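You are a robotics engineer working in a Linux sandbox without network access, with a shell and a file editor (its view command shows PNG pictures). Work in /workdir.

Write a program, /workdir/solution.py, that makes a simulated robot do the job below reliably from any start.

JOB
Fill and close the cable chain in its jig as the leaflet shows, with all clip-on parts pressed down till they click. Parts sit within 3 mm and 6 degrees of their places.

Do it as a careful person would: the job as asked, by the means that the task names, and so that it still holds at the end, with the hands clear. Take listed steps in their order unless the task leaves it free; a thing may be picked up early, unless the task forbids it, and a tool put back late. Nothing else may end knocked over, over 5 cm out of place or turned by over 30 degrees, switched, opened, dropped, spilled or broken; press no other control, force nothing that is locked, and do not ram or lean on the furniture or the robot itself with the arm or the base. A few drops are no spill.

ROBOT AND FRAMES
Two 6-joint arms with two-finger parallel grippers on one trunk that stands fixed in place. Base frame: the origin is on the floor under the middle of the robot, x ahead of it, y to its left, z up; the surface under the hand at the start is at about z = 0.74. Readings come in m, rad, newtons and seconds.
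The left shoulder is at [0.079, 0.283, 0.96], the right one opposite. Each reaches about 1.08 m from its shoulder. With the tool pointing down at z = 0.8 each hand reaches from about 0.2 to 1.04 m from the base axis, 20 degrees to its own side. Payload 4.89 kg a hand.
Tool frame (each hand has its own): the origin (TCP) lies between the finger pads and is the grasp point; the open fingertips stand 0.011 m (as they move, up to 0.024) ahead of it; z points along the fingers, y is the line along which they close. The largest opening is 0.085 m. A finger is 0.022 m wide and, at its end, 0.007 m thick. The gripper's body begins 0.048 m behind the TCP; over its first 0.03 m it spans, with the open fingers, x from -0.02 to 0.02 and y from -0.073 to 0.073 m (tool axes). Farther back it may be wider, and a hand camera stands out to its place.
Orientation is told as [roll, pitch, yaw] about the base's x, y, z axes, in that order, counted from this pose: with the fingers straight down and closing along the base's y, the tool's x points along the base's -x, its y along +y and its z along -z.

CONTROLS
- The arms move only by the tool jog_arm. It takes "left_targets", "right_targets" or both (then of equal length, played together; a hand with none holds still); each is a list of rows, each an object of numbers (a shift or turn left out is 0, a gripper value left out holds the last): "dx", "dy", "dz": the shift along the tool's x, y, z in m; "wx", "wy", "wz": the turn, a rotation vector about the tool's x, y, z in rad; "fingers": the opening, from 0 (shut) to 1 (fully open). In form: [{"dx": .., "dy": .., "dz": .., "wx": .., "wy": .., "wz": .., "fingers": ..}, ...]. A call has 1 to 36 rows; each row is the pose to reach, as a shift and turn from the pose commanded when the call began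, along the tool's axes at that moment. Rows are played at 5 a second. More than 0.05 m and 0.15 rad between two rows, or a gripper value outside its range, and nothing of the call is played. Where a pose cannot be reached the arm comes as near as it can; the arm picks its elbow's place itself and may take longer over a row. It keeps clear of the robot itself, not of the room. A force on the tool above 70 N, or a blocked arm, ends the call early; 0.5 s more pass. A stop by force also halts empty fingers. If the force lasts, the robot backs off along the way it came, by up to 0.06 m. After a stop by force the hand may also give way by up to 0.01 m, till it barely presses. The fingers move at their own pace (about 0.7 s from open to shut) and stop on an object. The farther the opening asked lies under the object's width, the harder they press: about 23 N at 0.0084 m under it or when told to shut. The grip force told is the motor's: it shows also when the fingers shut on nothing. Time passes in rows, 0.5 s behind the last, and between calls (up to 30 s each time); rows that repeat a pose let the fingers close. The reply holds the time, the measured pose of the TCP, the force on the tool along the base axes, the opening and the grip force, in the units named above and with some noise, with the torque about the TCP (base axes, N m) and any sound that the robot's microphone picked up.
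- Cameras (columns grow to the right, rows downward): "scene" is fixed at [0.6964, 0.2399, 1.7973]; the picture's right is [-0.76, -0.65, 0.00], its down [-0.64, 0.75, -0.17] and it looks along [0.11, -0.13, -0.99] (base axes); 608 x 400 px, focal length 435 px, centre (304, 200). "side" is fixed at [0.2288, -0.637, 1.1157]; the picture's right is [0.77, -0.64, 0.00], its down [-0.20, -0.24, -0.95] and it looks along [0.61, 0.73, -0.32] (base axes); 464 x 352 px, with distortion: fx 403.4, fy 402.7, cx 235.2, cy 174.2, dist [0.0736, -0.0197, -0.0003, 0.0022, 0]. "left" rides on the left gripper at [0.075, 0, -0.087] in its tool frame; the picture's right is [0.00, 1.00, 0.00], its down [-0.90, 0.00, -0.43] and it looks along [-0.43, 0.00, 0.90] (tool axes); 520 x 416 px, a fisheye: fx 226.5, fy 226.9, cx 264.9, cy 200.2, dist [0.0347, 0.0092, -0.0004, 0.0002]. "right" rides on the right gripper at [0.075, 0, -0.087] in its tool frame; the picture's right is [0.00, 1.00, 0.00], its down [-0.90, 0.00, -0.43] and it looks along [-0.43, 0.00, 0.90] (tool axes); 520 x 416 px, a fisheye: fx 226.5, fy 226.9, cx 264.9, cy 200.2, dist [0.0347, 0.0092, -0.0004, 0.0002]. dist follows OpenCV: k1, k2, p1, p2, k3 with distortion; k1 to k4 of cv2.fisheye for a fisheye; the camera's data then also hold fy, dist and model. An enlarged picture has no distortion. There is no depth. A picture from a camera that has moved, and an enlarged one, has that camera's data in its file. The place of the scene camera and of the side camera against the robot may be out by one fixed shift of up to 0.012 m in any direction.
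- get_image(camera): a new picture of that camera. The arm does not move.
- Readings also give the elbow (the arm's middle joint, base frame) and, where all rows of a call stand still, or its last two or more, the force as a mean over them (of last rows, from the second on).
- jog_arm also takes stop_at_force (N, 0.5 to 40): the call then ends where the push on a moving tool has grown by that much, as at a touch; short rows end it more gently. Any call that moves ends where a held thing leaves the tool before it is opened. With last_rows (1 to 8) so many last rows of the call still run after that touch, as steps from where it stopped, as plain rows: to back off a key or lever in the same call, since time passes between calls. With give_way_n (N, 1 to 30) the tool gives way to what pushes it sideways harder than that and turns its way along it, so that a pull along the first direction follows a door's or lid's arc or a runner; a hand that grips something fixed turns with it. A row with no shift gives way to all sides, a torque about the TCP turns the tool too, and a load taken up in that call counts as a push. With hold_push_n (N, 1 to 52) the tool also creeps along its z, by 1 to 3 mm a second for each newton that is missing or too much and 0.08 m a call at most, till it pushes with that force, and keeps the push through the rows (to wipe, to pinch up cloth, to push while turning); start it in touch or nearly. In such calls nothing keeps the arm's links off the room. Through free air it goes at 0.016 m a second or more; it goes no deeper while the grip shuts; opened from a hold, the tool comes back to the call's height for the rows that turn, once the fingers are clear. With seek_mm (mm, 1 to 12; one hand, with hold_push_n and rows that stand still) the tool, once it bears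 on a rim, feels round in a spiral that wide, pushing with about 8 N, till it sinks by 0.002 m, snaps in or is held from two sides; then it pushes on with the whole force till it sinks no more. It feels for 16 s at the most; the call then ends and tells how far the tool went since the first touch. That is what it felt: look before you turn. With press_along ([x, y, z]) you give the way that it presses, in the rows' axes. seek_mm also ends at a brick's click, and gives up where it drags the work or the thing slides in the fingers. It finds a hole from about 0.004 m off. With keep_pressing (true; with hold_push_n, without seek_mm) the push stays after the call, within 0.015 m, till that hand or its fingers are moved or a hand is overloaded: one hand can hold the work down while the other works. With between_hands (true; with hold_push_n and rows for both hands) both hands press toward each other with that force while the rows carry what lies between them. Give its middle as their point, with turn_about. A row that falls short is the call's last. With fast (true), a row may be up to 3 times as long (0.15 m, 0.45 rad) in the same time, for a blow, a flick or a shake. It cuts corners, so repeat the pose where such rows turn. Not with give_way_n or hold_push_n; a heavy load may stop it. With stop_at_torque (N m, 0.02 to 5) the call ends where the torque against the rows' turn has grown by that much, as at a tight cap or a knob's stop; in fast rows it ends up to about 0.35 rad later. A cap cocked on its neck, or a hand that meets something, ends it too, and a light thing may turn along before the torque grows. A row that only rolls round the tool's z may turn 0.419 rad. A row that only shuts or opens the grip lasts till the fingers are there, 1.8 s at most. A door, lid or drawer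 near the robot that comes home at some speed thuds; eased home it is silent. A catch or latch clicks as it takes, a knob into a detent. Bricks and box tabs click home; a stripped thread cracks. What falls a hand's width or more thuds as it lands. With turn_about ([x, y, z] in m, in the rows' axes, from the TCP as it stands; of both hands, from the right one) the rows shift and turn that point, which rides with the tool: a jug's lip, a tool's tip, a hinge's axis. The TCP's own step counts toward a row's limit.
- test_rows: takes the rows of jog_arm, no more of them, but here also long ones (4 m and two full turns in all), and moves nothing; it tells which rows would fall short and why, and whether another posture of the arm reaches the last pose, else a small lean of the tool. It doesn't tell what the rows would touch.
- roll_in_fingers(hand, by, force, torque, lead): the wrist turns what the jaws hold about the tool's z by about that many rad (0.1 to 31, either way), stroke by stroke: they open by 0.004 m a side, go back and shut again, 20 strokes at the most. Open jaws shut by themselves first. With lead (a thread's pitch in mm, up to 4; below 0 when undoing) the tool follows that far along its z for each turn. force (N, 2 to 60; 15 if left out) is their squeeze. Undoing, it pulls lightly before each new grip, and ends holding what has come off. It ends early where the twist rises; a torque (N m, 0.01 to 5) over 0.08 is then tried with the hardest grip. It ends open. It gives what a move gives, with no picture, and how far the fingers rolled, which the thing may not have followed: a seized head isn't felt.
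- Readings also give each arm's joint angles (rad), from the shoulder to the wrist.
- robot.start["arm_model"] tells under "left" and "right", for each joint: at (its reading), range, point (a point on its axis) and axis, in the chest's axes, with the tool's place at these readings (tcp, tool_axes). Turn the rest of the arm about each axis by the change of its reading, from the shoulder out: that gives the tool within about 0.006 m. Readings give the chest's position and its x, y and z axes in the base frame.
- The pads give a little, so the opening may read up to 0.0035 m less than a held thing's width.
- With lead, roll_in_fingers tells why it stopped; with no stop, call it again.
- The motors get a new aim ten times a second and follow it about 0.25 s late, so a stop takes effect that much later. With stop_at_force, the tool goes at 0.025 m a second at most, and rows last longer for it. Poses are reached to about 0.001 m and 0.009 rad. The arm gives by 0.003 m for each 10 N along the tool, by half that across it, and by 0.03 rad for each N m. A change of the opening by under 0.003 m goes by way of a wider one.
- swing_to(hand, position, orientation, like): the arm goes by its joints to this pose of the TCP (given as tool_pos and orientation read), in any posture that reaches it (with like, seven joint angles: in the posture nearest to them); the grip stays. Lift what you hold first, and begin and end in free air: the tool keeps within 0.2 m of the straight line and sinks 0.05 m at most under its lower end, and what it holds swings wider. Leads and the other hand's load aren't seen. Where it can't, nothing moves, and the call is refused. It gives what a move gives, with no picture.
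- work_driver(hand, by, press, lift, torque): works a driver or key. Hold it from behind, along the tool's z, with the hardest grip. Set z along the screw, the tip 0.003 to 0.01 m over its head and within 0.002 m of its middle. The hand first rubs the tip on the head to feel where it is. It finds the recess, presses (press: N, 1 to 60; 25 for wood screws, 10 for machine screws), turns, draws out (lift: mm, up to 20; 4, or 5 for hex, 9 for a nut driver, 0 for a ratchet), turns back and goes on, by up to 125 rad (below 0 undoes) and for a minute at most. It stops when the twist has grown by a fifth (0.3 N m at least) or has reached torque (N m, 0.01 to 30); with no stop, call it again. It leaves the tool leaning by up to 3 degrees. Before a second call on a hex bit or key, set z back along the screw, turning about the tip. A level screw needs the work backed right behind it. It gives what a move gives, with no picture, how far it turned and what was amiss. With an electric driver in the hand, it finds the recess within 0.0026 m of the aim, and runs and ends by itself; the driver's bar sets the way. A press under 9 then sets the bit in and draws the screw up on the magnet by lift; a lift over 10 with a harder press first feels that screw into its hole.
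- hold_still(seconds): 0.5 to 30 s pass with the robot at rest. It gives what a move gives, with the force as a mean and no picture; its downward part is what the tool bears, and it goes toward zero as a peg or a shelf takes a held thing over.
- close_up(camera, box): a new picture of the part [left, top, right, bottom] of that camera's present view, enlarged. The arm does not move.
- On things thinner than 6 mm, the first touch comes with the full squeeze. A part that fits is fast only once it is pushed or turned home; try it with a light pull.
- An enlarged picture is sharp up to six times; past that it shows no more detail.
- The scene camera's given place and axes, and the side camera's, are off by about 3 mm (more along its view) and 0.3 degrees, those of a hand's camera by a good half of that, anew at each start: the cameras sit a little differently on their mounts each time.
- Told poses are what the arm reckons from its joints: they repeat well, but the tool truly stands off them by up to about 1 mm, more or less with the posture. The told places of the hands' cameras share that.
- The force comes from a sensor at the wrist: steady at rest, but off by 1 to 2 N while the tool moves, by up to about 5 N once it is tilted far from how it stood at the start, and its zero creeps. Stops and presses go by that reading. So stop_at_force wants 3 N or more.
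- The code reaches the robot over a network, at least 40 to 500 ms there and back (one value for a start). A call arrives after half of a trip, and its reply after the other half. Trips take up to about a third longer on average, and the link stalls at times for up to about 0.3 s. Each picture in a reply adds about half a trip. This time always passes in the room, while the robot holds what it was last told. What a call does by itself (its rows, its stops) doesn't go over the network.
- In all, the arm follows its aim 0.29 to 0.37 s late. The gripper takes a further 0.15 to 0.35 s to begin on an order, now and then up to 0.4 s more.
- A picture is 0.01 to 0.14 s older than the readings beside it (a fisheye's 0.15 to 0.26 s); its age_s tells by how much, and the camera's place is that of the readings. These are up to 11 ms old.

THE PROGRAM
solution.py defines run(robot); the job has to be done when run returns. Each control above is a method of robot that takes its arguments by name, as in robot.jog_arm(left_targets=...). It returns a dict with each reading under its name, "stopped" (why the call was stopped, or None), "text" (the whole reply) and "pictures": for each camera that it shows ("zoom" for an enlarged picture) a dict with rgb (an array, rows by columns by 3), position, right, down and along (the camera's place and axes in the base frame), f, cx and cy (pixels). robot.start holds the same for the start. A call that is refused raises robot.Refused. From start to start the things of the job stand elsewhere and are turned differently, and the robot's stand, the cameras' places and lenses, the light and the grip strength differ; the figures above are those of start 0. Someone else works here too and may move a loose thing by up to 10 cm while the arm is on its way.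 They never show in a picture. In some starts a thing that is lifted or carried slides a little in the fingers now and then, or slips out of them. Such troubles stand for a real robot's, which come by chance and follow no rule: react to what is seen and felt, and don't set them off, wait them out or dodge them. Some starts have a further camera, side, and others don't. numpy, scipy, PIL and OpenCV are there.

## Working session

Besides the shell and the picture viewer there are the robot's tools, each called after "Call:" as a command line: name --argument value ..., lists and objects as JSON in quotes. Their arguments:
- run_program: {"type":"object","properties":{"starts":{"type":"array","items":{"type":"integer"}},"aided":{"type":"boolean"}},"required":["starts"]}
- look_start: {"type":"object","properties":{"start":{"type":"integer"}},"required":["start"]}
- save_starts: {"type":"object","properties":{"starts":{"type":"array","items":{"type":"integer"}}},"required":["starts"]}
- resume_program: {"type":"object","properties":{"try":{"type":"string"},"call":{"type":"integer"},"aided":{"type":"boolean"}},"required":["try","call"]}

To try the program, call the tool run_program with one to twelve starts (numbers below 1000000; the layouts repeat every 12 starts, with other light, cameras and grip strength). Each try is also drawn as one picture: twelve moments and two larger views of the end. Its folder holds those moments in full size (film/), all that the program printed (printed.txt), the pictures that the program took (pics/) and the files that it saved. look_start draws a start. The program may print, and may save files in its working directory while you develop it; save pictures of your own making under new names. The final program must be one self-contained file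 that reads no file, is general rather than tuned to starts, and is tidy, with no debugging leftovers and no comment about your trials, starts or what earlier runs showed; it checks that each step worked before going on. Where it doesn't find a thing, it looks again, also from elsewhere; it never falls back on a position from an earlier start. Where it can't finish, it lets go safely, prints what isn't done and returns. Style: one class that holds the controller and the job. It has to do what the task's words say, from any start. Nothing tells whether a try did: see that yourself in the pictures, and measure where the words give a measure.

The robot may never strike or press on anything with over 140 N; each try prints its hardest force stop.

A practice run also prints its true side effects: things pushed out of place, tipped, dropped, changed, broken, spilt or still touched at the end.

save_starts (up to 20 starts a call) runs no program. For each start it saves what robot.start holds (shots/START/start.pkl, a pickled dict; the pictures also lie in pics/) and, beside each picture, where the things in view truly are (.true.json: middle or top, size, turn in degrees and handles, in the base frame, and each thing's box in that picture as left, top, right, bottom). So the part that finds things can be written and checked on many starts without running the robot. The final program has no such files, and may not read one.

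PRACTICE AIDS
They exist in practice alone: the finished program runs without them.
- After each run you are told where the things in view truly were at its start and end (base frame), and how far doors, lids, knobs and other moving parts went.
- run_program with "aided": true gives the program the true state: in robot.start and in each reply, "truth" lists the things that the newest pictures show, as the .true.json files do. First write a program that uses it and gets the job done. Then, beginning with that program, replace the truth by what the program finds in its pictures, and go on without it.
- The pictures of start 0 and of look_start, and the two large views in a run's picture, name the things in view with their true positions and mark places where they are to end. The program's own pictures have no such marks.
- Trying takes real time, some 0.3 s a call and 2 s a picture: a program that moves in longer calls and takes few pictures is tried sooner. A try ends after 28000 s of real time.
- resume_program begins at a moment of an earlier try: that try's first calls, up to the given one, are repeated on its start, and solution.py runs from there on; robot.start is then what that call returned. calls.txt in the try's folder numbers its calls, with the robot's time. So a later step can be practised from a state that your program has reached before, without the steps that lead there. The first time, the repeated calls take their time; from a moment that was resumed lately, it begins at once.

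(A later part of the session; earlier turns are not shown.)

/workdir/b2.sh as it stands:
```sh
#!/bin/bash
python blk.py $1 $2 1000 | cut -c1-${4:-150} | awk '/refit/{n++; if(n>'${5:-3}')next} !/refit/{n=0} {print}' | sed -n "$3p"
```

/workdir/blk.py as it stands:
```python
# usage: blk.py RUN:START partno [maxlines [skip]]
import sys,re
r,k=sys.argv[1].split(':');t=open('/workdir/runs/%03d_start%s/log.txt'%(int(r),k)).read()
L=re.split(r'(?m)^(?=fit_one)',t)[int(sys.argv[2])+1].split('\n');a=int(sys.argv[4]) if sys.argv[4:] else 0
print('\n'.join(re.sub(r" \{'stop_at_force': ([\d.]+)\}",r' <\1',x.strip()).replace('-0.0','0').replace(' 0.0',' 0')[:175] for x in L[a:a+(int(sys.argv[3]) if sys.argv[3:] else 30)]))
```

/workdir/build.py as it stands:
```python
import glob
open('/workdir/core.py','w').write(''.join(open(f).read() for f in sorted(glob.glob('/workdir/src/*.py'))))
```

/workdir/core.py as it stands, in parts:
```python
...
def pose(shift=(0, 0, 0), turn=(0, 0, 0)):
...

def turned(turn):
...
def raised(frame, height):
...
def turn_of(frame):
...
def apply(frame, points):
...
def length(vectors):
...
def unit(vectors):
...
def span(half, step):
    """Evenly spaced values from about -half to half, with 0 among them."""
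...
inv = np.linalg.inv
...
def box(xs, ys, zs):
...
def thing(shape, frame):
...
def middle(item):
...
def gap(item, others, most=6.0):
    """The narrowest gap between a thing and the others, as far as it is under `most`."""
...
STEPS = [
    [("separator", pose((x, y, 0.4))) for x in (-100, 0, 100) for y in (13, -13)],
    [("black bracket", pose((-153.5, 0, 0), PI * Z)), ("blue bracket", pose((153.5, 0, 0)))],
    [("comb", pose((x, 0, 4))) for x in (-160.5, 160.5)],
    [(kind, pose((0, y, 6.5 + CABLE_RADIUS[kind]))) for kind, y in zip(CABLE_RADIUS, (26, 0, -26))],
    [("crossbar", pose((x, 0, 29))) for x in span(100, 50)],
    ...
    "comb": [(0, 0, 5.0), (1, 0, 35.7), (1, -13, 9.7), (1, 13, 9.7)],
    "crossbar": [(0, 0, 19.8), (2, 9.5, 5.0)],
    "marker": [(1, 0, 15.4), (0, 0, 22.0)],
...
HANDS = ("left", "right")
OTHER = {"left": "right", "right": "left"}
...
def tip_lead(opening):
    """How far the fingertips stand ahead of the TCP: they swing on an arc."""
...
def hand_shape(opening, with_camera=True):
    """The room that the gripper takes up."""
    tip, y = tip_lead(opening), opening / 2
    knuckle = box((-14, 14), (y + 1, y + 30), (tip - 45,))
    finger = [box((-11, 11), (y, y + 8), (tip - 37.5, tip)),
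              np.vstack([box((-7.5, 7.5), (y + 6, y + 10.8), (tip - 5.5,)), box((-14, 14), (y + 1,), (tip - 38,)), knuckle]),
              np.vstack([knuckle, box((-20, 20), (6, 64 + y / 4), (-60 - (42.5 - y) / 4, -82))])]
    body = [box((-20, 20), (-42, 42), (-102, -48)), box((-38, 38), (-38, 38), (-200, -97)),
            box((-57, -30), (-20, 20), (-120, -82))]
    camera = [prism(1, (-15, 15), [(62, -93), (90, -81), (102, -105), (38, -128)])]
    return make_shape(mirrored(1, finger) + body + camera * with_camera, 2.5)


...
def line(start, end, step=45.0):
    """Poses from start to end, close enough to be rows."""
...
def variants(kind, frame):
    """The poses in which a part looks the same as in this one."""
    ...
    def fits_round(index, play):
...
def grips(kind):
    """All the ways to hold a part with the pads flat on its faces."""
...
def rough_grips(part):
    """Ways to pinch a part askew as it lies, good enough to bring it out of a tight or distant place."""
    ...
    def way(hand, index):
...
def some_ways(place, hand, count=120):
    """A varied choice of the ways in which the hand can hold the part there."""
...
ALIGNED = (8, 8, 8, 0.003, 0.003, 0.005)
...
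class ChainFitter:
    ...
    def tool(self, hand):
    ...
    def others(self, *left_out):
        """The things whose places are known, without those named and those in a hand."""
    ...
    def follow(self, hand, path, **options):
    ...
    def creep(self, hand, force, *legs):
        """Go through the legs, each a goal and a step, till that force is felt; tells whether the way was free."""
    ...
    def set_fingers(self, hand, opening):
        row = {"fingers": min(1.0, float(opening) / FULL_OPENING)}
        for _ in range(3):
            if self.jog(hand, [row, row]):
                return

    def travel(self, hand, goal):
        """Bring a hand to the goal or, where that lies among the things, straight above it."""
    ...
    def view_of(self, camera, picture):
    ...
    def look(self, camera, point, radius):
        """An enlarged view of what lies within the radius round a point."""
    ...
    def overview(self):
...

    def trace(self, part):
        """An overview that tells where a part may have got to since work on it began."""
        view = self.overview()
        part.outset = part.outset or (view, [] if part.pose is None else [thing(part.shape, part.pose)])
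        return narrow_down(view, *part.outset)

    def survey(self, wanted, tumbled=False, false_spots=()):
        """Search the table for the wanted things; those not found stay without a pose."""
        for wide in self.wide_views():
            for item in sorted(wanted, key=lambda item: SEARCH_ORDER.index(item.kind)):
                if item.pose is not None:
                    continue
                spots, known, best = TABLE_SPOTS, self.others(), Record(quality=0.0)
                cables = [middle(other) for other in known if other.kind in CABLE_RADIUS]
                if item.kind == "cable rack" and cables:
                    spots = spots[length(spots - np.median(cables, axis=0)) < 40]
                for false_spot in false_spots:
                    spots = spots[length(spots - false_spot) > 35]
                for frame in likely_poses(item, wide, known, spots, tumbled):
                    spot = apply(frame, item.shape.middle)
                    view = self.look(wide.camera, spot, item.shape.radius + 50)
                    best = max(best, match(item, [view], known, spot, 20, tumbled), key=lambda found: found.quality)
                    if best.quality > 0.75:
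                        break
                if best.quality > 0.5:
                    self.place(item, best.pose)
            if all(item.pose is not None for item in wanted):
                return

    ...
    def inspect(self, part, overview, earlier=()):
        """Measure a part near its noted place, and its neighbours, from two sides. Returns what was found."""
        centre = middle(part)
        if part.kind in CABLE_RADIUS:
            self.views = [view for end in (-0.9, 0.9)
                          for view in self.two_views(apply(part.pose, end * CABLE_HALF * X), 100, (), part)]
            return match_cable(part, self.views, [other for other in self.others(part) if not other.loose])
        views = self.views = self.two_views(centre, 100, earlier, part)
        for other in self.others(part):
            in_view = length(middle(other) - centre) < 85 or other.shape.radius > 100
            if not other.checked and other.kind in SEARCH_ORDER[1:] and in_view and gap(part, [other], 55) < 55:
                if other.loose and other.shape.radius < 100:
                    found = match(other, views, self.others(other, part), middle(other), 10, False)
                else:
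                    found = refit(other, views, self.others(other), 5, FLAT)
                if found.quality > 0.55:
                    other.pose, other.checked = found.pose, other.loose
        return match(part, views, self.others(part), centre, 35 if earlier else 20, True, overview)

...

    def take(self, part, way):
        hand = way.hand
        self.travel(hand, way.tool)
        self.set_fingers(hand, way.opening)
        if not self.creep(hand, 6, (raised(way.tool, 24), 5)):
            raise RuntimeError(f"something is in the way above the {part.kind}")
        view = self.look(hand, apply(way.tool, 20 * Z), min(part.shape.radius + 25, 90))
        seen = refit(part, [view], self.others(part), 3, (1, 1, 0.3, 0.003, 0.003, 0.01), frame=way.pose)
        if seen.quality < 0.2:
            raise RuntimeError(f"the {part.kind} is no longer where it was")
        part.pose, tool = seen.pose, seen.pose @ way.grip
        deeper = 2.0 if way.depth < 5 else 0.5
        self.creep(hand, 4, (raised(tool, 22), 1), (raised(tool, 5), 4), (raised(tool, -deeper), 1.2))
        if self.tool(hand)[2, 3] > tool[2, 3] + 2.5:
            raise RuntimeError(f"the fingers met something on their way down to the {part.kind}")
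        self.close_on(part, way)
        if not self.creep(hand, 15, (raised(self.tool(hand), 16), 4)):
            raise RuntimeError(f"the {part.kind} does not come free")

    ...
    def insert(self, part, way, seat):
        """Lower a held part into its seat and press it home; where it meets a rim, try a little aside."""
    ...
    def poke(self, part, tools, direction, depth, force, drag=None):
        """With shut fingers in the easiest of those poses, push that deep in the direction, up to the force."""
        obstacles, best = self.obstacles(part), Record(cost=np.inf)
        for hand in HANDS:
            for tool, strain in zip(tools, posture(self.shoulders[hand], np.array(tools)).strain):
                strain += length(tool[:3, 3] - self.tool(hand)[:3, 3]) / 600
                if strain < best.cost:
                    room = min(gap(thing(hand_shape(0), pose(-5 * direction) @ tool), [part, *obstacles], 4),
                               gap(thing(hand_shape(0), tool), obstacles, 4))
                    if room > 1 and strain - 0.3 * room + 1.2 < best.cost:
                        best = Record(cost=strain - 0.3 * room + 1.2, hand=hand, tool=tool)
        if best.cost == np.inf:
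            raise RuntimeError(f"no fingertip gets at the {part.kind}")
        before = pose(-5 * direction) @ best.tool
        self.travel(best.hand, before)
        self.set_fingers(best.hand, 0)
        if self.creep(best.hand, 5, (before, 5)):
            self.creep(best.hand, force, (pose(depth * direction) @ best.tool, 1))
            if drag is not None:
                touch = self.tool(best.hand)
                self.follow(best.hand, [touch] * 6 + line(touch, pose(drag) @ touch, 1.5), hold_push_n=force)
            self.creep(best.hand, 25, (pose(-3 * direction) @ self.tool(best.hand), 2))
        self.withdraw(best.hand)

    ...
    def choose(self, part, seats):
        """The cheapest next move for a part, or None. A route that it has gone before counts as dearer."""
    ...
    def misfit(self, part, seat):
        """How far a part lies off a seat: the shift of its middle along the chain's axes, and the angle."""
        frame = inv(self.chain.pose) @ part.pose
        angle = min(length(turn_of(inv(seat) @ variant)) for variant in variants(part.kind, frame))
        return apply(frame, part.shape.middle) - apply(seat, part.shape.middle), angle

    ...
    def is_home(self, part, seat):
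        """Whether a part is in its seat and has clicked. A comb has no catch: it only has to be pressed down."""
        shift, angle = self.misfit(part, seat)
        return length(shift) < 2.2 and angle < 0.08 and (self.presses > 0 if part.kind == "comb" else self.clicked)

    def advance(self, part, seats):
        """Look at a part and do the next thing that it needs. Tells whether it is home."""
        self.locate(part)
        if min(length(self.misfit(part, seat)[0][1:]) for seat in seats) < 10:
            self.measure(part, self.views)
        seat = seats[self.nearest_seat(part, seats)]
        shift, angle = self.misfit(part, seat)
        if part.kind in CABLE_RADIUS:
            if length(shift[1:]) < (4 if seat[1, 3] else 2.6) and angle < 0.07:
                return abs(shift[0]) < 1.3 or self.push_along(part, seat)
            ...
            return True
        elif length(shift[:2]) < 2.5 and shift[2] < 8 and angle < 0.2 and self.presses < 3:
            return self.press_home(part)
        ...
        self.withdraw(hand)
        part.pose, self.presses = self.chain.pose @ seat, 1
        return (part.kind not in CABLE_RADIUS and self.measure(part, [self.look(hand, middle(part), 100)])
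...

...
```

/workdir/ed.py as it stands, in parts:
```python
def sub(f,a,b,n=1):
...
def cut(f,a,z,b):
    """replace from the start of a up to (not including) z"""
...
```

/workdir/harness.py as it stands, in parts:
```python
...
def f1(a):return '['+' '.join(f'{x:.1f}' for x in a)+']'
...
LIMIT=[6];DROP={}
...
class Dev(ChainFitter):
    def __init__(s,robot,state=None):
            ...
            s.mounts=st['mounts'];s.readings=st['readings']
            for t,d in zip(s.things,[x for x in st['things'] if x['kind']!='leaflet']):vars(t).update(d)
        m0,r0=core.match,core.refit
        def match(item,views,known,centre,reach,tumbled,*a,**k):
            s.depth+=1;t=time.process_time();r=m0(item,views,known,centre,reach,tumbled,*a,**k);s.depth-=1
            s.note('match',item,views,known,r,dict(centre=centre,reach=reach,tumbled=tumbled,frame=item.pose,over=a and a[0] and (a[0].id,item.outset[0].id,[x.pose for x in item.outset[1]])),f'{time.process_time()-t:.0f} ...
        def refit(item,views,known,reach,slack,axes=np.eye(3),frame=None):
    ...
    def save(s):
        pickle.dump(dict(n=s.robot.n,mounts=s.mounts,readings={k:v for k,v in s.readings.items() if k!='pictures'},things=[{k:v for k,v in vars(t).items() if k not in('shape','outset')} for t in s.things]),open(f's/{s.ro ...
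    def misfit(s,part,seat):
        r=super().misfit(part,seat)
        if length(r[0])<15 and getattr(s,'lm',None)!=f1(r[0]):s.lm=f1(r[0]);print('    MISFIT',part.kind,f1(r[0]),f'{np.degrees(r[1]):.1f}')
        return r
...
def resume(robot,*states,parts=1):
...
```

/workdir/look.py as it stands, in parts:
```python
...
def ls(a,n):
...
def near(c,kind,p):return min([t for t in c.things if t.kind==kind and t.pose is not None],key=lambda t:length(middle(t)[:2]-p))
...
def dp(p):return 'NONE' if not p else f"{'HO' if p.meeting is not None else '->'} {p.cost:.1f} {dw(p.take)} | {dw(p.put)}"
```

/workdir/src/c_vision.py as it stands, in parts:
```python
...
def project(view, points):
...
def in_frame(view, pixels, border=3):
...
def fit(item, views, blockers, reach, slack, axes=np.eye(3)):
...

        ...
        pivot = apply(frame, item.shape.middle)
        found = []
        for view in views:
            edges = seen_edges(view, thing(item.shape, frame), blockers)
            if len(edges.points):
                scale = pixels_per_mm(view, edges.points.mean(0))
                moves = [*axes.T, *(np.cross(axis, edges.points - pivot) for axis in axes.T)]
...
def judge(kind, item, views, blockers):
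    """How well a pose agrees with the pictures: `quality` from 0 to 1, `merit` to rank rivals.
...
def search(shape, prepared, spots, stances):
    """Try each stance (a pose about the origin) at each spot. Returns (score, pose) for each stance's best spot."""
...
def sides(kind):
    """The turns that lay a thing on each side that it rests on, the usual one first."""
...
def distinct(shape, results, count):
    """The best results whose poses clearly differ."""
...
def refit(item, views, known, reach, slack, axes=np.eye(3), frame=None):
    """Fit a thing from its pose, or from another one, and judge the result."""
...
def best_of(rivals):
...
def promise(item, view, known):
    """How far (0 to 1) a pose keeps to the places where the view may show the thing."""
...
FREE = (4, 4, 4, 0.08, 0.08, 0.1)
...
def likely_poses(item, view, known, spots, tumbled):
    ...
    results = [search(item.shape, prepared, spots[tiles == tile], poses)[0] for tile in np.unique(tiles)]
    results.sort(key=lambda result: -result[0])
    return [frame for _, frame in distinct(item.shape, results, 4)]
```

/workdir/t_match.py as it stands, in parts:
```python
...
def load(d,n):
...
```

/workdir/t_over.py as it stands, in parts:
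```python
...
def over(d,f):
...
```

```bash
cd /workdir && cp -r src src_v23 && python - <<'E'
from ed import *
# A: approach square to the closing line
cut('f','''    def take(self, part, way):''','''        view = self.look(hand, apply(way.tool, 20 * Z)''','''    def take(self, part, way):
        """Come down on a part, square to the line along which the fingers close, grip it and lift it."""
        hand, up = way.hand, unit(Z - way.tool[2, 1] * way.tool[:3, 1])
        self.travel(hand, pose(45 * up) @ way.tool)
        self.set_fingers(hand, way.opening)
        if not self.creep(hand, 6, (pose(45 * up) @ way.tool, 5), (pose(24 * up) @ way.tool, 5)):
            raise RuntimeError(f"something is in the way above the {part.kind}")
''')
sub('f','''        self.creep(hand, 4, (raised(tool, 22), 1), (raised(tool, 5), 4), (raised(tool, -deeper), 1.2))
        if self.tool(hand)[2, 3] > tool[2, 3] + 2.5:''','''        self.creep(hand, 4, *((pose(off * up) @ tool, step) for off, step in ((22, 1), (5, 4), (-deeper, 1.2))))
        if (self.tool(hand) - tool)[:3, 3] @ up > 2.5:''')
# B: press only what is not turned
sub('f','''the shift of its middle along the chain's axes, and the angle."""''','''the shift of its middle along the chain's axes, and its turn."""''')
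sub('f','''        angle = min(length(turn_of(inv(seat) @ variant)) for variant in variants(part.kind, frame))
        return apply(frame, part.shape.middle) - apply(seat, part.shape.middle), angle''','''        turn = min((turn_of(inv(seat) @ variant) for variant in variants(part.kind, frame)), key=length)
        return apply(frame, part.shape.middle) - apply(seat, part.shape.middle), turn''')
sub('f','''        shift, angle = self.misfit(part, seat)
        return length(shift) < 2.2 and angle < 0.08 and (self.presses > 0 if part.kind == "comb" else self.clicked)''','''        shift, turn = self.misfit(part, seat)
        fast = self.presses > 0 if part.kind == "comb" else self.clicked
        return fast and length(shift) < 2.2 and length(turn) < 0.08''')
sub('f','''        shift, angle = self.misfit(part, seat)
        if part.kind in CABLE''','''        shift, turn = self.misfit(part, seat)
        if part.kind in CABLE''')
sub('f','''else 2.6) and angle < 0.07:''','''else 2.6) and length(turn) < 0.07:''')
sub('f','''shift[2] < 8 and angle < 0.2 and self.presses < 3:''','''shift[2] < 8 and length(turn * (1, 1, 2.5)) < 0.2 and self.presses < 3:''')
sub('harness.py',"np.degrees(r[1]):.1f}')","np.degrees(length(r[1])):.1f}')")
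# C: guesses at different places
sub('c','''    results.sort(key=lambda result: -result[0])
    return [frame for _, frame in distinct(item.shape, results, 4)]''','''    found = []
    for _, frame in sorted(results, key=lambda result: -result[0]):
        if all(length((middle(thing(item.shape, frame)) - middle(other))[:2]) > 30 for other in found):
            found.append(thing(item.shape, frame))
    return [other.pose for other in found[:4]]''')
# D: hooks
sub('b','''[(0, 0, 19.8), (2, 9.5, 5.0)]''','''[(0, 0, 19.8), (2, 9.5, 5.0), (1, -35.2, 3.0), (1, 35.2, 3.0)]''')
E
python build.py; cat > t_d.py <<'E'
from look import *
g=grips('crossbar');print({w:(int((g.widths==w).sum()),round(g.costs[g.widths==w].min(),2)) for w in set(g.widths)})
ok=[i for i in np.flatnonzero(g.widths==3) if g.fits_round(i,12)];print(len(ok),[(round(g.costs[i],1),g.depths[i],f1(apply(g.poses[i],tip_lead(3)*Z)),f1(g.poses[i][:3,2])) for i in sorted(ok,key=lambda i:g.costs[i])[::8][:14]])
for n in (1201,):
    c=ls('23:47',n);p=near(c,'crossbar',(795,-110));p.routes=[];p.misses=[]
    t=time.time();pl=c.choose(p,[T for k,T in STEPS[4]][2:3]);print(pl and pl.route,dp(pl),time.time()-t)
c=ls('23:47',1113);p=near(c,'crossbar',(690,-368));t=time.time();pl=c.choose(p,[T for k,T in STEPS[4]][2:3]);print(pl and pl.route,dp(pl),time.time()-t)
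E
python t_d.py
```

```text
{np.float64(3.0): (3336, np.float64(0.71)), np.float64(19.8): (5432, np.float64(0.07)), np.float64(5.0): (6072, np.float64(0.0))}
0 []
None NONE 7.865955352783203
seat -> 3.2 r c1.1+1.6 w20 t0 tip[0.0 -20.0 8.6] | r c0.3+1.6 w20 t0 tip[0.0 -20.0 8.6] 2.6294126510620117
```

```bash
cd /workdir && python - <<'E'
from ed import *
sub('b','''(1, -35.2, 3.0), (1, 35.2, 3.0)]''','''(1, -35.1, 2.8), (1, 35.1, 2.8)]''')
E
python build.py; sed -i 's/g.widths==3/g.widths==2.8/' t_d.py; python t_d.py
```

```text
{np.float64(2.8): (3464, np.float64(0.69)), np.float64(19.8): (5432, np.float64(0.07)), np.float64(5.0): (6072, np.float64(0.0))}
44 [(np.float64(2.2), np.float64(2.5), '[0.0 -35.1 4.6]', '[-0.0 0.0 1.0]'), (np.float64(2.4), np.float64(2.5), '[4.0 -35.1 4.6]', '[-0.0 0.0 1.0]'), (np.float64(2.9), np.float64(2.5), '[8.0 -35.1 4.6]', '[-0.0 0.0 1.0]'), (np.float64(7.6), np.float64(2.5), '[-6.5 -35.1 1.9]', '[-0.3 0.0 1.0]'), (np.float64(7.6), np.float64(2.5), '[-9.4 -35.1 5.0]', '[0.3 0.0 1.0]'), (np.float64(7.6), np.float64(2.5), '[-5.5 35.1 4.0]', '[0.3 0.0 1.0]')]
pass to seat HO 10.2 r c0.1+2.3 w3 t0 tip[-4.0 35.1 4.6] | l c0.8+0.4 w20 t30 tip[0.0 -13.1 2.5] 7.74448299407959
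seat -> 3.2 r c1.1+1.6 w20 t0 tip[0.0 -20.0 8.6] | r c0.3+1.6 w20 t0 tip[0.0 -20.0 8.6] 2.6619513034820557
```

```bash
cd /workdir && cat > t_moved.py <<'E'
from t_over import *
import re
for d in sorted(glob.glob('runs/02[23]_*')):
    t=open(d+'/log.txt').read();o=[]
    for m in re.finditer(r'likely#(\d+)',t):
        f=load(d,m[1]);v,b=over(d,f)
        for k in f.known:
            if k.kind in FIXTURES or length(middle(k)[:2]-middle(f.known[0])[:2])<200 and abs(middle(k)[0]-middle(f.known[0])[0])<50:continue
            p=promise(k,v,[])
            if p>.25:o.append(f"#{m[1]} {k.kind[:7]} P{p:.2f} q{judge(k.kind,k,[b],[]).quality:.2f}>{judge(k.kind,k,[v],[]).quality:.2f}")
    print(d[5:],*o,sep=' | ')
E
python t_moved.py
```

```text
022_start42
022_start43
022_start44 | #302 green c P0.34 q0.96>0.95
022_start45
023_start46
023_start47 | #216 black b P0.96 q0.87>0.00 | #255 black b P0.96 q0.87>0.00 | #320 black b P0.97 q0.87>0.00 | #327 black b P0.97 q0.87>0.00 | #373 separat P0.44 q0.71>0.83
023_start48
023_start49 | #316 grey ca P0.27 q0.74>0.73
023_start50 | #378 grey ca P0.30 q0.73>0.74
023_start51
```

```bash
cd /workdir && cat > t_moved.py <<'E'
from t_over import *
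import re
for d in sorted(glob.glob('runs/02[23]_*')):
    t=open(d+'/log.txt').read();o={}
    for m in re.finditer(r'likely#(\d+)',t):
        f=load(d,m[1]);v,b=over(d,f)
        for k in f.known:
            if k.kind in FIXTURES or length(middle(k)[:2]-middle(f.known[0])[:2])<200 and abs(middle(k)[0]-middle(f.known[0])[0])<50:continue
            q=judge(k.kind,k,[v],[x for x in f.known if x is not k]).quality;o[k.kind[:4]]=min(o.get(k.kind[:4],1),q)
    print(d[5:],*[f'{k} {v:.2f}' for k,v in o.items()])
E
python t_moved.py
```

```text
022_start42 sepa 0.80 blac 0.89 blue 0.90 comb 0.77 oran 1.00 gree 0.98 grey 0.80 cros 0.86 mark 0.82
022_start43 sepa 0.73 blac 0.91 blue 0.91 comb 0.71 oran 1.00 gree 0.99 grey 0.92 cros 0.85 mark 0.88
022_start44 sepa 0.75 blac 0.94 blue 0.91 comb 0.64 oran 1.00 gree 0.95 grey 0.82 cros 0.89 mark 0.97
022_start45 sepa 0.64 blac 0.89 blue 0.93 comb 0.69 oran 0.98 gree 0.98 grey 0.79 cros 0.76 mark 0.80
023_start46 sepa 0.64 blac 0.90 blue 0.95 comb 0.68 oran 1.00 gree 0.99 grey 0.75 cros 0.82 mark 0.97
023_start47 sepa 0.64 blac 0.00 blue 0.89 comb 0.67 oran 0.89 gree 0.91 grey 0.85 cros 0.75 mark 0.86
023_start48 sepa 0.64 blac 0.91 blue 0.89 comb 0.71 oran 1.00 gree 0.98 grey 0.91 cros 0.81 mark 0.98
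023_start49 sepa 0.85 blac 0.92 blue 0.93 comb 0.82 oran 0.94 gree 0.97 grey 0.72 cros 0.74 mark 0.91
023_start50 sepa 0.75 blac 0.90 blue 0.88 comb 0.65 oran 0.97 gree 0.98 grey 0.72 cros 0.84 mark 0.83
023_start51 sepa 0.65 blac 0.90 blue 0.95 comb 0.75 oran 1.00 gree 0.99 grey 0.81 cros 0.65 mark 0.74
```

```bash
cd /workdir && python - <<'E'
from ed import *
sub('f','''    def trace(self, part):
        """An overview that tells where a part may have got to since work on it began."""
        view = self.overview()
''','''    def take_stock(self, items, view):
        """Search anew for those loose things that the view no longer shows at their places."""
        for item in items:
            in_view = in_frame(view, project(view, middle(item)), 25)
            if item.loose and in_view and judge(item.kind, item, [view], self.others(item)).quality < 0.35:
                item.pose, item.checked = None, False
        if any(item.pose is None for item in items):
            self.survey(items)

    def trace(self, part):
        """An overview that tells where a part may have got to since work on it began."""
        view = self.overview()
        self.take_stock(self.others(part), view)
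''')
E
python build.py; ./b2.sh 23:51 19 '1,60' 200 1
```

```text
Traceback (most recent call last):
  File "/workdir/blk.py", line 4, in <module>
    L=re.split(r'(?m)^(?=fit_one)',t)[int(sys.argv[2])+1].split('\n');a=int(sys.argv[4]) if sys.argv[4:] else 0
      ~~~~~~~~~~~~~~~~~~~~~~~~~~~~~~~^^^^^^^^^^^^^^^^^^^^
IndexError: list index out of range
```

```bash
cd /workdir && ./b2.sh 23:51 18 '1,50' 220 1
```

```text
fit_one marker  c858 t2109 real2775 cpu508 MB484
advance marker  c858
refit#373 tray q0.52 m2212 [818.2 237.8 740.0][0 0 10.2] moved [1.7 -0.4 0][0 0 0]
match#374 marker q0.74 m81 [841.6 166.3 751.0][119.8 90.0 12.4] 16s P1.00
pick_up marker seat 4.6 c867
take marker right cost 2.2+0.4 w15.4/27.4 tilt 45 tip[0.0 0 14.7] c867
refit#375 marker q1.00 m57 [841.5 166.4 751.0][-137.5 90.0 115.0] moved [-0.1 0.1 0][0.0 0 0]
shut w15.7 F[0.0 -0.3 -0.2]
insert marker right cost 1.3+0.4 w15.4/20.4 tilt 45 tip[0.0 0 14.7]  c877
DROPPED at row 26
Trying again: the marker slipped out of the fingers.
check_chain c878
refit#376 chain q0.79 m1164 [869.7 -100.3 748.9][0.2 0 -90.1] moved [-0.6 -0.5 0.5][0 -0.2 -0.1]
advance marker  c884
likely#377 marker q0.00 m0 [858.9 -20.6 765.0][98.7 90.0 0] [857.5 -30.0] [842.5 170.0] [910.0 700.0] [590.0 662.5]
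match#378 marker q0.92 m98 [859.2 -38.7 769.9][87.1 29.7 176.8] 19s P0.62
nudge marker c894
shut w0.0 F[-0.2 0.8 -0.4]
c899 right [858.8 -23.1 804.2][-0.1 -0.3 0] F[-0.3 0.2 1.1] w0.0 <4 FORCE
advance marker  c902
match#379 marker q0.90 m84 [858.5 -37.0 767.0][87.6 32.2 177.6] 2s P0.52
nudge marker c911
shut w0.0 F[-0.9 0.4 -0.5]
advance marker  c919
match#380 marker q0.81 m57 [861.5 -30.7 765.4][91.1 44.3 -178.6] 21s P0.87
nudge marker c928
shut w0.0 F[0.1 0.2 -0.6]
c936 right [841.1 -32.7 814.6][-0.2 -0.5 90.1] F[0.0 5.8 -0.6] w0.0 <25 heard: pop
advance marker  c936
match#381 marker q0.50 m-13 [861.8 -32.0 775.9][-21.8 79.0 71.7] 18s P0.74
likely#382 marker q0.00 m0 [865.0 -22.5 754.0][0.0 0 0] [865.0 -22.5] [870.0 27.5] [875.0 -240.0] [842.5 170.0]
match#383 marker q0.64 m-7 [861.6 -30.8 758.8][86.1 90.0 176.5] 19s P0.75
match#384 marker q0.74 m-4 [861.7 -10.8 781.4][87.8 -15.6 -0.7] 19s P0.75
pick_up marker fetch 18.5 c962
take marker right cost 1.6+1.9 w26.0/29.5 tilt 0 tip[-0.4 -2.1 13.4] c962
refit#385 marker q0.20 m-29 [861.6 -12.2 781.5][87.8 -15.6 -0.7] moved [0 -1.4 0.1][0.0 0 0]
Trying again: the marker is no longer where it was.
check_chain c967
refit#386 chain q0.77 m1153 [870.6 -100.2 749.0][0.2 -0.1 -90.0] moved [0.3 -0.4 0.6][-0.1 -0.2 0]
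advance marker  c973
match#387 marker q0.52 m-17 [859.3 -36.5 783.7][-119.6 60.1 -32.7] 14s P0.68
likely#388 marker q0.00 m0 [865.0 -22.5 754.0][0.0 0 0] [865.0 -22.5] [870.0 27.5] [875.0 -237.5] [842.5 170.0]
match#389 marker q0.56 m-18 [863.4 -29.9 773.8][-92.9 56.5 -3.5] 15s P0.70
match#390 marker q0.63 m10 [861.2 -30.8 757.9][76.3 87.7 168.1] 15s P0.74
match#391 marker q0.59 m-21 [857.1 -30.3 784.3][98.0 -72.8 173.2] 16s P0.61
nudge marker c1005
shut w0.0 F[0.2 0.8 1.6]
c1010 left [855.1 -27.1 794.3][0.2 -0.1 -89.9] F[0.7 0.5 1.8] w0.0 <4 FORCE
advance marker  c1013
match#392 marker q0.82 m-3 [859.9 -33.0 758.7][64.7 87.0 157.1] 1s P0.84
```

```bash
cd /workdir && python - <<'E'
from ed import *
sub('f','''                touch = self.tool(best.hand)
                self.follow(best.hand, [touch] * 6 + line(touch, pose(drag) @ touch, 1.5), hold_push_n=force)
''','''                pressed = pose(direction) @ self.tool(best.hand)
                self.creep(best.hand, 2 * force, (pressed, 0.5), (pose(drag) @ pressed, 1.5))
''')
E
python build.py; awk 'length>120{print FILENAME":"FNR": "$0}' src/*.py; grep -n -E "^(fit_one|  advance|   DROP|   press_home|Trying|SKIP)" runs/023_start48/log.txt | tail -32 | cut -c1-90 | head -16;  grep -n -B12 -A3 "press_home" runs/023_start50/log.txt | grep -E "advance|press_home|MISFIT|DROP" | head -12; cat solution.py
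```

```text
src/b_models.py:153:               np.vstack([box((-7.5, 7.5), (y + 6, y + 10.8), (tip - 5.5,)), box((-14, 14), (y + 1,), (tip - 38,)), knuckle]),
src/c_vision.py:169:         return {name: pose(*np.split(row * slack, 2)) for (name, slack), row in zip(slacks.items(), values.reshape(-1, 6))}
src/c_vision.py:295:     ups = np.array([item.pose[:3, :3] @ (turned(side)[2, :3] * (way, way, 1)) for side in sides(kind) for way in (1, -1)])
src/c_vision.py:339:     return search(item.shape, prepared, pivot + shifts, [turned(turn) @ pose(-pivot) @ item.pose for turn in turns])[0][1]
src/c_vision.py:459:     found = best_of(refit(item, views, known, 4, FREE, frame=frame @ pose(x * X)) for frame in lines for x in span(40, 5))
src/d_arm.py:92:     return Record(poses=poses, widths=widths, depths=depths, costs=costs - costs.min(), give=give, fits_round=fits_round)
src/d_arm.py:131:                 found.append((frame @ pose((x, ys.min() + width / 2, top + depth - tip_lead(width))), width, depth, cost))
src/d_arm.py:200:     pairs = [(take, put) for hand in HANDS for take, put in product(some_ways(here, hand), some_ways(there, OTHER[hand]))]
src/f_job.py:156:         return self.view_of(camera, self.robot.close_up(camera=camera, box=corners.ravel().tolist())["pictures"]["zoom"])
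src/f_job.py:254:             sightings.append((view, pads, best_of(refit(pads, [view], [], 2, ALIGNED, frame=start) for start in starts)))
src/f_job.py:593:                 place = partial(site, self.shoulders, part.kind, rough_grips(part) if name == "fetch" else grips(part.kind))
src/f_job.py:665:             if other.loose and gap(other, [thing(part.shape, self.chain.pose @ seat)], 12) < (3 if plan.to_seat else 12):
235:fit_one separator  c148 t333 real450 cpu94 MB249
236:  advance separator  c148
255:fit_one separator  c178 t403 real536 cpu112 MB257
256:  advance separator  c178
264:   DROPPED at row 26
265:Trying again: the separator slipped out of the fingers.
268:  advance separator  c202
291:fit_one separator  c246 t566 real766 cpu150 MB277
292:  advance separator  c246
310:fit_one separator  c274 t620 real832 cpu154 MB277
311:  advance separator  c274
331:fit_one black bracket  c304 t675 real895 cpu158 MB277
332:  advance black bracket  c304
347:fit_one blue bracket  c331 t732 real971 cpu164 MB277
348:  advance blue bracket  c331
353:Trying again: the blue bracket is no longer where it was.
373-  advance separator  c387
378-    MISFIT separator [0.6 -0.2 1.8] 9.1
381-    MISFIT separator [0.2 0.0 0.3] 9.1
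382:   press_home separator c403
385-  advance separator  c410
721-   DROPPED at row 21
725-  advance marker  c1026
728-    MISFIT marker [-0.1 -1.1 1.3] 0.0
731-    MISFIT marker [0.2 -0.1 0.7] 1.6
732:   press_home marker c1038
735-  advance marker  c1045
import sys,os; sys.path.insert(0,'/workdir')
import harness
harness.DROP.update(separator=.3,bracket=.3,comb=.4,cable=.4,crossbar=.6,marker=.7)
harness.LIMIT[0]=8
from harness import run
```

```bash
cd /workdir && python - <<'E'
from ed import *
sub('b','''    finger = [box((-11, 11), (y, y + 8), (tip - 37.5, tip)),
              np.vstack([box((-7.5, 7.5), (y + 6, y + 10.8), (tip - 5.5,)), box((-14, 14), (y + 1,), (tip - 38,)), knuckle]),
''','''    back = [box((-7.5, 7.5), (y + 6, y + 10.8), (tip - 5.5,)), box((-14, 14), (y + 1,), (tip - 38,))]
    finger = [box((-11, 11), (y, y + 8), (tip - 37.5, tip)), np.vstack([*back, knuckle]),
''')
sub('c','''        return {name: pose(*np.split(row * slack, 2)) for (name, slack), row in zip(slacks.items(), values.reshape(-1, 6))}''','''        return {name: pose(*np.split(row * slacks[name], 2)) for name, row in zip(slacks, values.reshape(-1, 6))}''')
sub('c','''    ups = np.array([item.pose[:3, :3] @ (turned(side)[2, :3] * (way, way, 1)) for side in sides(kind) for way in (1, -1)])
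''','''    ups = [turned(side)[2, :3] * (way, way, 1) for side in sides(kind) for way in (1, -1)] @ item.pose[:3, :3].T
''')
sub('c','''    return search(item.shape, prepared, pivot + shifts, [turned(turn) @ pose(-pivot) @ item.pose for turn in turns])[0][1]''','''    poses = [turned(turn) @ pose(-pivot) @ item.pose for turn in turns]
    return search(item.shape, prepared, pivot + shifts, poses)[0][1]''')
sub('c','''    found = best_of(refit(item, views, known, 4, FREE, frame=frame @ pose(x * X)) for frame in lines for x in span(40, 5))''','''    starts = [frame @ pose(x * X) for frame in lines for x in span(40, 5)]
    found = best_of(refit(item, views, known, 4, FREE, frame=start) for start in starts)''')
sub('d','''    return Record(poses=poses, widths=widths, depths=depths, costs=costs - costs.min(), give=give, fits_round=fits_round)''','''    costs -= costs.min()
    return Record(poses=poses, widths=widths, depths=depths, costs=costs, give=give, fits_round=fits_round)''')
sub('d','''                found.append((frame @ pose((x, ys.min() + width / 2, top + depth - tip_lead(width))), width, depth, cost))''','''                tool = frame @ pose((x, ys.min() + width / 2, top + depth - tip_lead(width)))
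                found.append((tool, width, depth, cost))''')
sub('d','''    pairs = [(take, put) for hand in HANDS for take, put in product(some_ways(here, hand), some_ways(there, OTHER[hand]))]''','''    pairs = [pair for hand in HANDS for pair in product(some_ways(here, hand), some_ways(there, OTHER[hand]))]''')
sub('f','''        return self.view_of(camera, self.robot.close_up(camera=camera, box=corners.ravel().tolist())["pictures"]["zoom"])''','''        reply = self.robot.close_up(camera=camera, box=corners.ravel().tolist())
        return self.view_of(camera, reply["pictures"]["zoom"])''')
sub('f','''            sightings.append((view, pads, best_of(refit(pads, [view], [], 2, ALIGNED, frame=start) for start in starts)))''','''            seen = best_of(refit(pads, [view], [], 2, ALIGNED, frame=start) for start in starts)
            sightings.append((view, pads, seen))''')
sub('f','''                place = partial(site, self.shoulders, part.kind, rough_grips(part) if name == "fetch" else grips(part.kind))''','''                holds = rough_grips(part) if name == "fetch" else grips(part.kind)
                place = partial(site, self.shoulders, part.kind, holds)''')
sub('f','''        for other in self.others(part):
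            if other.loose and gap(other, [thing(part.shape, self.chain.pose @ seat)], 12) < (3 if plan.to_seat else 12):''','''        seated = thing(part.shape, self.chain.pose @ seat)
        for other in self.others(part):
            if other.loose and gap(other, [seated], 12) < (3 if plan.to_seat else 12):''')
sub('f','''        part.pose, self.presses = self.chain.pose @ seat, 1''','''        part.pose, self.presses = seated.pose, 1''')
E
python build.py; awk 'length>120{print FILENAME":"FNR": "$0}' src/*.py; ./b2.sh 23:48 8 '1,48' 150 1
```

```text
Traceback (most recent call last):
  File "/workdir/blk.py", line 4, in <module>
    L=re.split(r'(?m)^(?=fit_one)',t)[int(sys.argv[2])+1].split('\n');a=int(sys.argv[4]) if sys.argv[4:] else 0
      ~~~~~~~~~~~~~~~~~~~~~~~~~~~~~~~^^^^^^^^^^^^^^^^^^^^
IndexError: list index out of range
```

```bash
cd /workdir && sed -n '347,$p' runs/023_start48/log.txt | grep -v -E "refit#|check_chain" | cut -c1-150 | sed 's/^ *//' | head -42
```

```text
fit_one blue bracket  c331 t732 real971 cpu164 MB277
advance blue bracket  c331
match#258 blue bracket q0.87 m720 [700.1 54.1 739.9][-0.0 -0.0 -112.7] 4s P1.00 ERR [-0.9 0.1 0.2] yaw -113.0 tilt 0
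pick_up blue bracket seat 1.1 c340
take blue bracket right cost 0.0+0.9 w4.0/16.0 tilt 0 tip[27.5 -43.5 20.3] c340
Trying again: the blue bracket is no longer where it was.
advance blue bracket  c355
match#261 blue bracket q0.06 m-737 [707.4 68.4 769.3][132.1 -88.7 -147.9] 30s P0.74 ERR?
likely#262 blue bracket q0.00 m0 [695.0 152.5 790.5][-180.0 0.0 -108.8] [695.0 152.5] [700.0 162.5] [775.0 127.5] [610.0 157.5] ERR [-2.0 8.5 14
match#263 blue bracket q0.88 m629 [696.9 143.4 739.9][-0.0 -0.0 -104.9] 26s P1.00 ERR [-0.1 -0.6 0.2] yaw -105.0 tilt 0
pick_up blue bracket seat 3.1 c373
take blue bracket right cost 0.0+0.9 w4.0/16.0 tilt 0 tip[27.5 -43.5 20.3] c373
shut w3.8 F[-1.0 0.5 0.4]
insert blue bracket right cost 0.1+0.9 w4.0/9.0 tilt 0 tip[27.5 -43.5 20.3]  c383
DROPPED at row 9
Trying again: the blue bracket slipped out of the fingers.
advance blue bracket  c392
likely#266 blue bracket q0.00 m0 [767.4 19.4 799.5][-90.0 0.0 7.6] [765.0 37.5] [752.5 47.5] [790.0 -2.5] [760.0 -2.5] ERR [-29.0 10.5 14.5] yaw
match#267 blue bracket q0.80 m677 [806.4 27.2 772.3][44.7 0.2 -86.2] 27s P0.91 ERR [-0.4 -0.7 0.3] yaw -86.0 tilt 45
pick_up blue bracket seat 6.5 c402
take blue bracket right cost 1.4+0.9 w4.0/16.0 tilt 45 tip[27.5 -43.5 20.3] c402
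shut w0.0 F[0.7 1.5 0.2]
Trying again: the fingers did not close on the blue bracket as they should.
advance blue bracket  c418
match#270 blue bracket q0.79 m696 [808.0 28.0 772.8][45.4 0.0 -88.4] 25s P0.90 ERR [-0.0 -0.4 -0.4] yaw -88.0 tilt 46
pick_up blue bracket stand 7.4 c427
take blue bracket right cost 1.5+0.9 w4.0/16.0 tilt 45 tip[-12.5 -43.5 25.8] c427
c435 right [740.8 38.4 787.6][-45.6 0.2 91.3] F[0.9 1.4 -1.4] w16.0 {'stop_at_force': 4} FORCE
Trying again: the fingers met something on their way down to the blue bracket.
advance blue bracket  c443
match#273 blue bracket q0.84 m706 [810.7 27.1 774.2][47.5 0.1 -89.1] 3s P0.88 ERR [0.2 -0.1 0.5] yaw -89.0 tilt 48
pick_up blue bracket seat 9.0 c452
take blue bracket right cost 1.6+0.9 w4.0/16.0 tilt 49 tip[24.9 43.5 20.3] c452
c460 right [808.9 -4.2 855.1][48.7 9.8 -78.2] F[1.8 1.3 -0.3] w16.0 {'stop_at_force': 4} FORCE
Trying again: the fingers met something on their way down to the blue bracket.
advance blue bracket  c468
match#276 blue bracket q0.79 m657 [810.5 26.7 774.2][47.0 -0.1 -89.7] 24s P0.89 ERR [0.1 -0.3 0.6] yaw -90.0 tilt 47
pick_up blue bracket pass to seat 9.2 c477
take blue bracket left cost 2.1+1.0 w4.0/16.0 tilt 61 tip[22.3 43.5 18.4] c477
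c483 left [813.8 -13.4 849.5][56.7 28.7 -53.5] F[-0.8 2.7 -0.1] w15.7 {'stop_at_force': 4} FORCE
Trying again: the fingers met something on their way down to the blue bracket.
advance blue bracket  c489
```

```bash
cd /workdir && cat > solution.py <<'E'
import sys; sys.path.insert(0,'/workdir')
import harness
harness.LIMIT[0]=8
def run(robot):harness.resume(robot,'23:48:392','23:50:387','23:47:1201','23:47:169',parts=1)
E
python fake.py 2>&1 | tail -3; for a in 48:392 50:387 47:1201 47:169; do python -c "
import pickle;s,c='$a'.split(':');print(pickle.load(open(f'runs/023_start{s}/s/{c}.pkl','rb'))['readings']['t'])"; done
```

```text
922.7
927.5
3448.6
351.6
```

Call:
resume_program --try "023_start48" --call 392 --aided true

```text
start 48: the program ran to its end; ended at 2561 s after 536 calls; force stops 0; side effects: none; picture: runs/024_start48/film.png
truly, at the start (base frame, m): strain relief comb middle [0.933, 0.405, 0.766], turned -91.0 degrees; strain relief comb middle [0.932, 0.361, 0.766], turned -91.0 degrees; orange cable length middle [0.984, 0.13, 0.763], turned -96.0 degrees; green cable length middle [1.016, 0.126, 0.761], turned -96.0 degrees; grey cable length middle [1.048, 0.123, 0.762], turned -96.0 degrees; separator middle [0.736, 0.442, 0.768], turned -91.0 degrees; separator middle [0.734, 0.378, 0.768], turned -91.0 degrees; separator middle [0.776, 0.441, 0.768], turned -91.0 degrees; separator middle [0.774, 0.377, 0.768], turned -91.0 degrees; separator middle [0.816, 0.44, 0.768], turned -91.0 degrees; separator middle [0.814, 0.376, 0.768], turned -91.0 degrees; black end bracket middle [0.726, 0.162, 0.758], turned -108.0 degrees; blue end bracket middle [0.701, 0.054, 0.758], turned -113.0 degrees; crossbar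 middle [0.696, -0.2, 0.758], turned 0.0 degrees; crossbar middle [1.006, -0.145, 0.746], turned 146.0 degrees; crossbar middle [0.889, -0.128, 0.746], turned 88.0 degrees
truly, at the end (base frame, m): strain relief comb middle [0.933, 0.405, 0.766], turned -91.0 degrees; strain relief comb middle [0.932, 0.361, 0.766], turned -91.0 degrees; orange cable length middle [0.984, 0.13, 0.763], turned -96.0 degrees; green cable length middle [1.016, 0.126, 0.761], turned -96.0 degrees; grey cable length middle [1.048, 0.123, 0.762], turned -96.0 degrees; separator middle [0.884, 0.0, 0.766], turned 90.0 degrees; separator middle [0.858, -0.001, 0.766], turned -89.0 degrees; separator middle [0.883, 0.1, 0.766], turned 90.0 degrees; separator middle [0.857, 0.199, 0.766], turned 90.0 degrees; separator middle [0.857, 0.099, 0.766], turned 90.0 degrees; separator middle [0.883, 0.2, 0.766], turned 91.0 degrees; black end bracket middle [0.87, 0.253, 0.767], turned -90.0 degrees; blue end bracket middle [0.794, 0.027, 0.785], turned -86.0 degrees; crossbar middle [0.696, -0.2, 0.758], turned 0.0 degrees; crossbar middle [1.006, -0.145, 0.746], turned 146.0 degrees; crossbar middle [0.889, -0.128, 0.746], turned 88.0 degrees
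```

```bash
cd /workdir && cat > lg.sh <<'E'
#!/bin/bash
grep -v -E "${4:-refit#|check_chain}" runs/$1*/log.txt | sed 's/^ *//' | cut -c1-${3:-150} | sed -n "$2p"
E
chmod +x lg.sh; ./lg.sh 024 1,30 200
```

```text
MISFIT separator [0.0 0.0 -0.0] 0.0
MISFIT separator [-0.0 -0.0 -0.0] 0.0
MISFIT separator [-0.0 0.0 -0.0] 0.0
MISFIT separator [0.0 -0.0 0.0] 0.0
MISFIT separator [-0.0 0.0 0.0] 0.0
MISFIT black bracket [0.0 -0.0 0.0] 0.0
fit_one blue bracket  c392 t923 real0 cpu1 MB116
advance blue bracket  c392
likely#1 blue bracket q0.00 m0 [609.7 -733.5 782.0][-47.9 -90.0 0.0] [597.5 -720.0] [920.0 -492.5] [1075.0 -382.5] [752.5 -610.0] ERR?
match#2 blue bracket q-0.43 m-1091 [627.1 -679.1 847.9][156.6 -42.6 -60.7] 21s P1.00 ERR?
match#3 blue bracket q-0.43 m-708 [971.8 -513.9 856.3][-16.1 -44.7 148.4] 21s P1.00 ERR?
match#4 blue bracket q-0.43 m-610 [1119.8 -440.7 876.7][-149.5 33.3 -22.2] 21s P1.00 ERR?
survey  True  c414 t1002 real120 cpu74 MB239
match#5 blue bracket q0.33 m-45 [785.9 29.5 776.5][180.0 0.0 -98.4] 1s ERR [-8.1 2.5 -26.8] yaw -86.0 tilt 45
match#6 blue bracket q0.25 m-23 [796.2 0.3 776.5][-180.0 -0.0 80.3] 1s ERR [2.2 -26.7 -26.8] yaw -86.0 tilt 45
match#7 blue bracket q0.00 m-387 [1101.9 -28.8 768.0][-115.0 -90.0 -73.0] 1s ERR?
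match#8 blue bracket q0.00 m-278 [1022.8 273.5 768.0][-50.9 90.0 -56.4] 1s ERR?
match#9 blue bracket q0.00 m-344 [996.5 271.7 768.0][-23.1 -90.0 -162.3] 1s ERR?
match#10 blue bracket q0.00 m-402 [1067.6 263.0 768.0][-24.9 -90.0 -159.1] 1s ERR?
match#11 blue bracket q0.00 m-329 [892.8 471.9 768.0][178.4 -90.0 -84.6] 1s ERR?
match#12 blue bracket q0.00 m-194 [696.7 435.5 768.0][-173.9 -90.0 -5.7] 1s ERR?
match#13 blue bracket q0.34 m-77 [799.8 20.7 768.0][-176.6 -90.0 -137.0] 1s ERR [-6.8 -19.5 -17.0] yaw -86.0 tilt 45
match#14 blue bracket q0.37 m37 [798.6 12.4 740.0][-0.0 0.0 -116.7] 1s ERR [4.6 -14.6 -26.7] yaw -86.0 tilt 45
match#15 blue bracket q0.00 m-198 [853.4 309.7 768.0][-165.1 -90.0 -105.1] 1s ERR?
match#16 blue bracket q0.00 m-305 [1018.4 265.7 776.5][-180.0 -0.0 174.5] 1s ERR?
match#17 blue bracket q0.41 m83 [798.3 27.4 776.5][-180.0 -0.0 -88.9] 1s ERR [4.3 0.4 -26.7] yaw -86.0 tilt 45
match#18 blue bracket q0.00 m-305 [991.9 -13.6 776.5][-180.0 -0.0 174.4] 1s ERR?
match#19 blue bracket q0.00 m-458 [791.1 -339.2 776.5][180.0 -0.0 79.5] 1s ERR?
match#20 blue bracket q0.00 m-320 [867.9 -175.6 768.0][-5.5 -90.0 95.6] 1s ERR?
match#21 blue bracket q0.02 m-451 [1088.5 -60.7 768.0][173.6 -90.0 2.5] 1s ERR?
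```

```bash
cd /workdir && python - <<'E'
from ed import *
sub('f','''    def survey(self, wanted, tumbled=False, false_spots=()):
        """Search the table for the wanted things; those not found stay without a pose."""''','''    def survey(self, wanted, least=0.5, tumbled=False, false_spots=()):
        """Search the table for the wanted things; those not found with the least quality stay without a pose."""''')
sub('f','''                if best.quality > 0.5:
                    self.place(item, best.pose)''','''                if best.quality > least:
                    self.place(item, best.pose)''')
sub('f','''        for _ in range(3):
            part.pose = None
            self.survey([part], True, false_spots)''','''        for least in (0.3, 0.45, 0.6):
            part.pose = None
            self.survey([part], least, True, false_spots)''')
sub('harness.py',"""things=[{k:v for k,v in vars(t).items() if k not in('shape','outset')} for t in s.things])""","""things=[{k:v for k,v in vars(t).items() if k not in('shape','outset')} for t in s.things],outsets=[t.outset and (t.outset[0].id,[x.pose for x in t.outset[1]]) for t in s.things])""")
sub('harness.py',"""vars(t).update(d)
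""","""vars(t).update(d)
            for t,o in zip(s.things,st.get('outsets',[])):
                if o and t.loose:
                    import look;v=look.lv(os.path.dirname(os.path.dirname(state)),o[0]);v.id=o[0];t.outset=(v,[thing(t.shape,p) for p in o[1]])
""")
E
python build.py; sed -i "s/23:48:392/23:48:418/" solution.py; sed -n 365,380p runs/023_start50/log.txt | cut -c1-120
```

```text
      match#289 separator q0.51 m8 [598.5 462.3 775.0][-180.0 -0.0 89.1] 0s ERR?
      match#290 blue bracket q0.87 m686 [682.3 26.6 740.0][-0.0 -0.0 -123.1] 1s ERR [0.3 -0.4 0.3] yaw -123.0 tilt 0
      match#291 separator q0.28 m-21 [652.2 55.1 751.7][-50.5 85.3 -95.1] 11s ERR?
      match#292 separator q0.38 m-1 [644.4 75.1 740.4][-0.2 2.3 17.6] 11s ERR?
      match#293 separator q0.31 m7 [650.9 79.7 742.6][94.5 -0.0 -28.8] 9s ERR?
Trying again: the separator is nowhere to be seen.
    check_chain c381
      refit#294 chain q0.90 m3001 [870.1 99.0 748.7][0.6 -0.1 -90.0] moved [-0.4 -0.8 0.2][-0.1 -0.5 0.1] 
  advance separator  c387
      likely#295 separator q0.00 m0 [767.5 387.5 789.0][180.0 0.0 122.5] [767.5 387.5] [880.0 -5.0] [770.0 390.0] [890.0
      refit#296 tray q0.59 m2733 [800.0 425.4 739.9][-0.0 -0.0 -0.5] moved [0.7 1.0 -0.0][-0.0 -0.0 -0.1] 
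      match#297 separator q0.18 m-75 [761.6 393.8 747.1][19.3 -8.7 116.8] 18s P1.00 ERR?
      match#298 separator q0.86 m99 [882.9 -0.8 750.7][-0.0 0.0 99.0] 2s P0.69 ERR [-0.1 0.2 1.2] yaw -81.0 tilt 0
    MISFIT separator [0.6 -0.2 1.8] 9.1
      refit#299 chain q0.83 m1336 [870.3 99.5 748.4][0.4 -0.1 -90.2] moved [-0.1 -0.3 -0.2][-0.1 -0.3 -0.1] 
      refit#300 separator q0.86 m101 [883.0 -0.8 749.3][-0.4 0.1 99.0] moved [-0.0 0.0 -1.4][-0.1 -0.4 -0.1] ERR [-0.1 0
```

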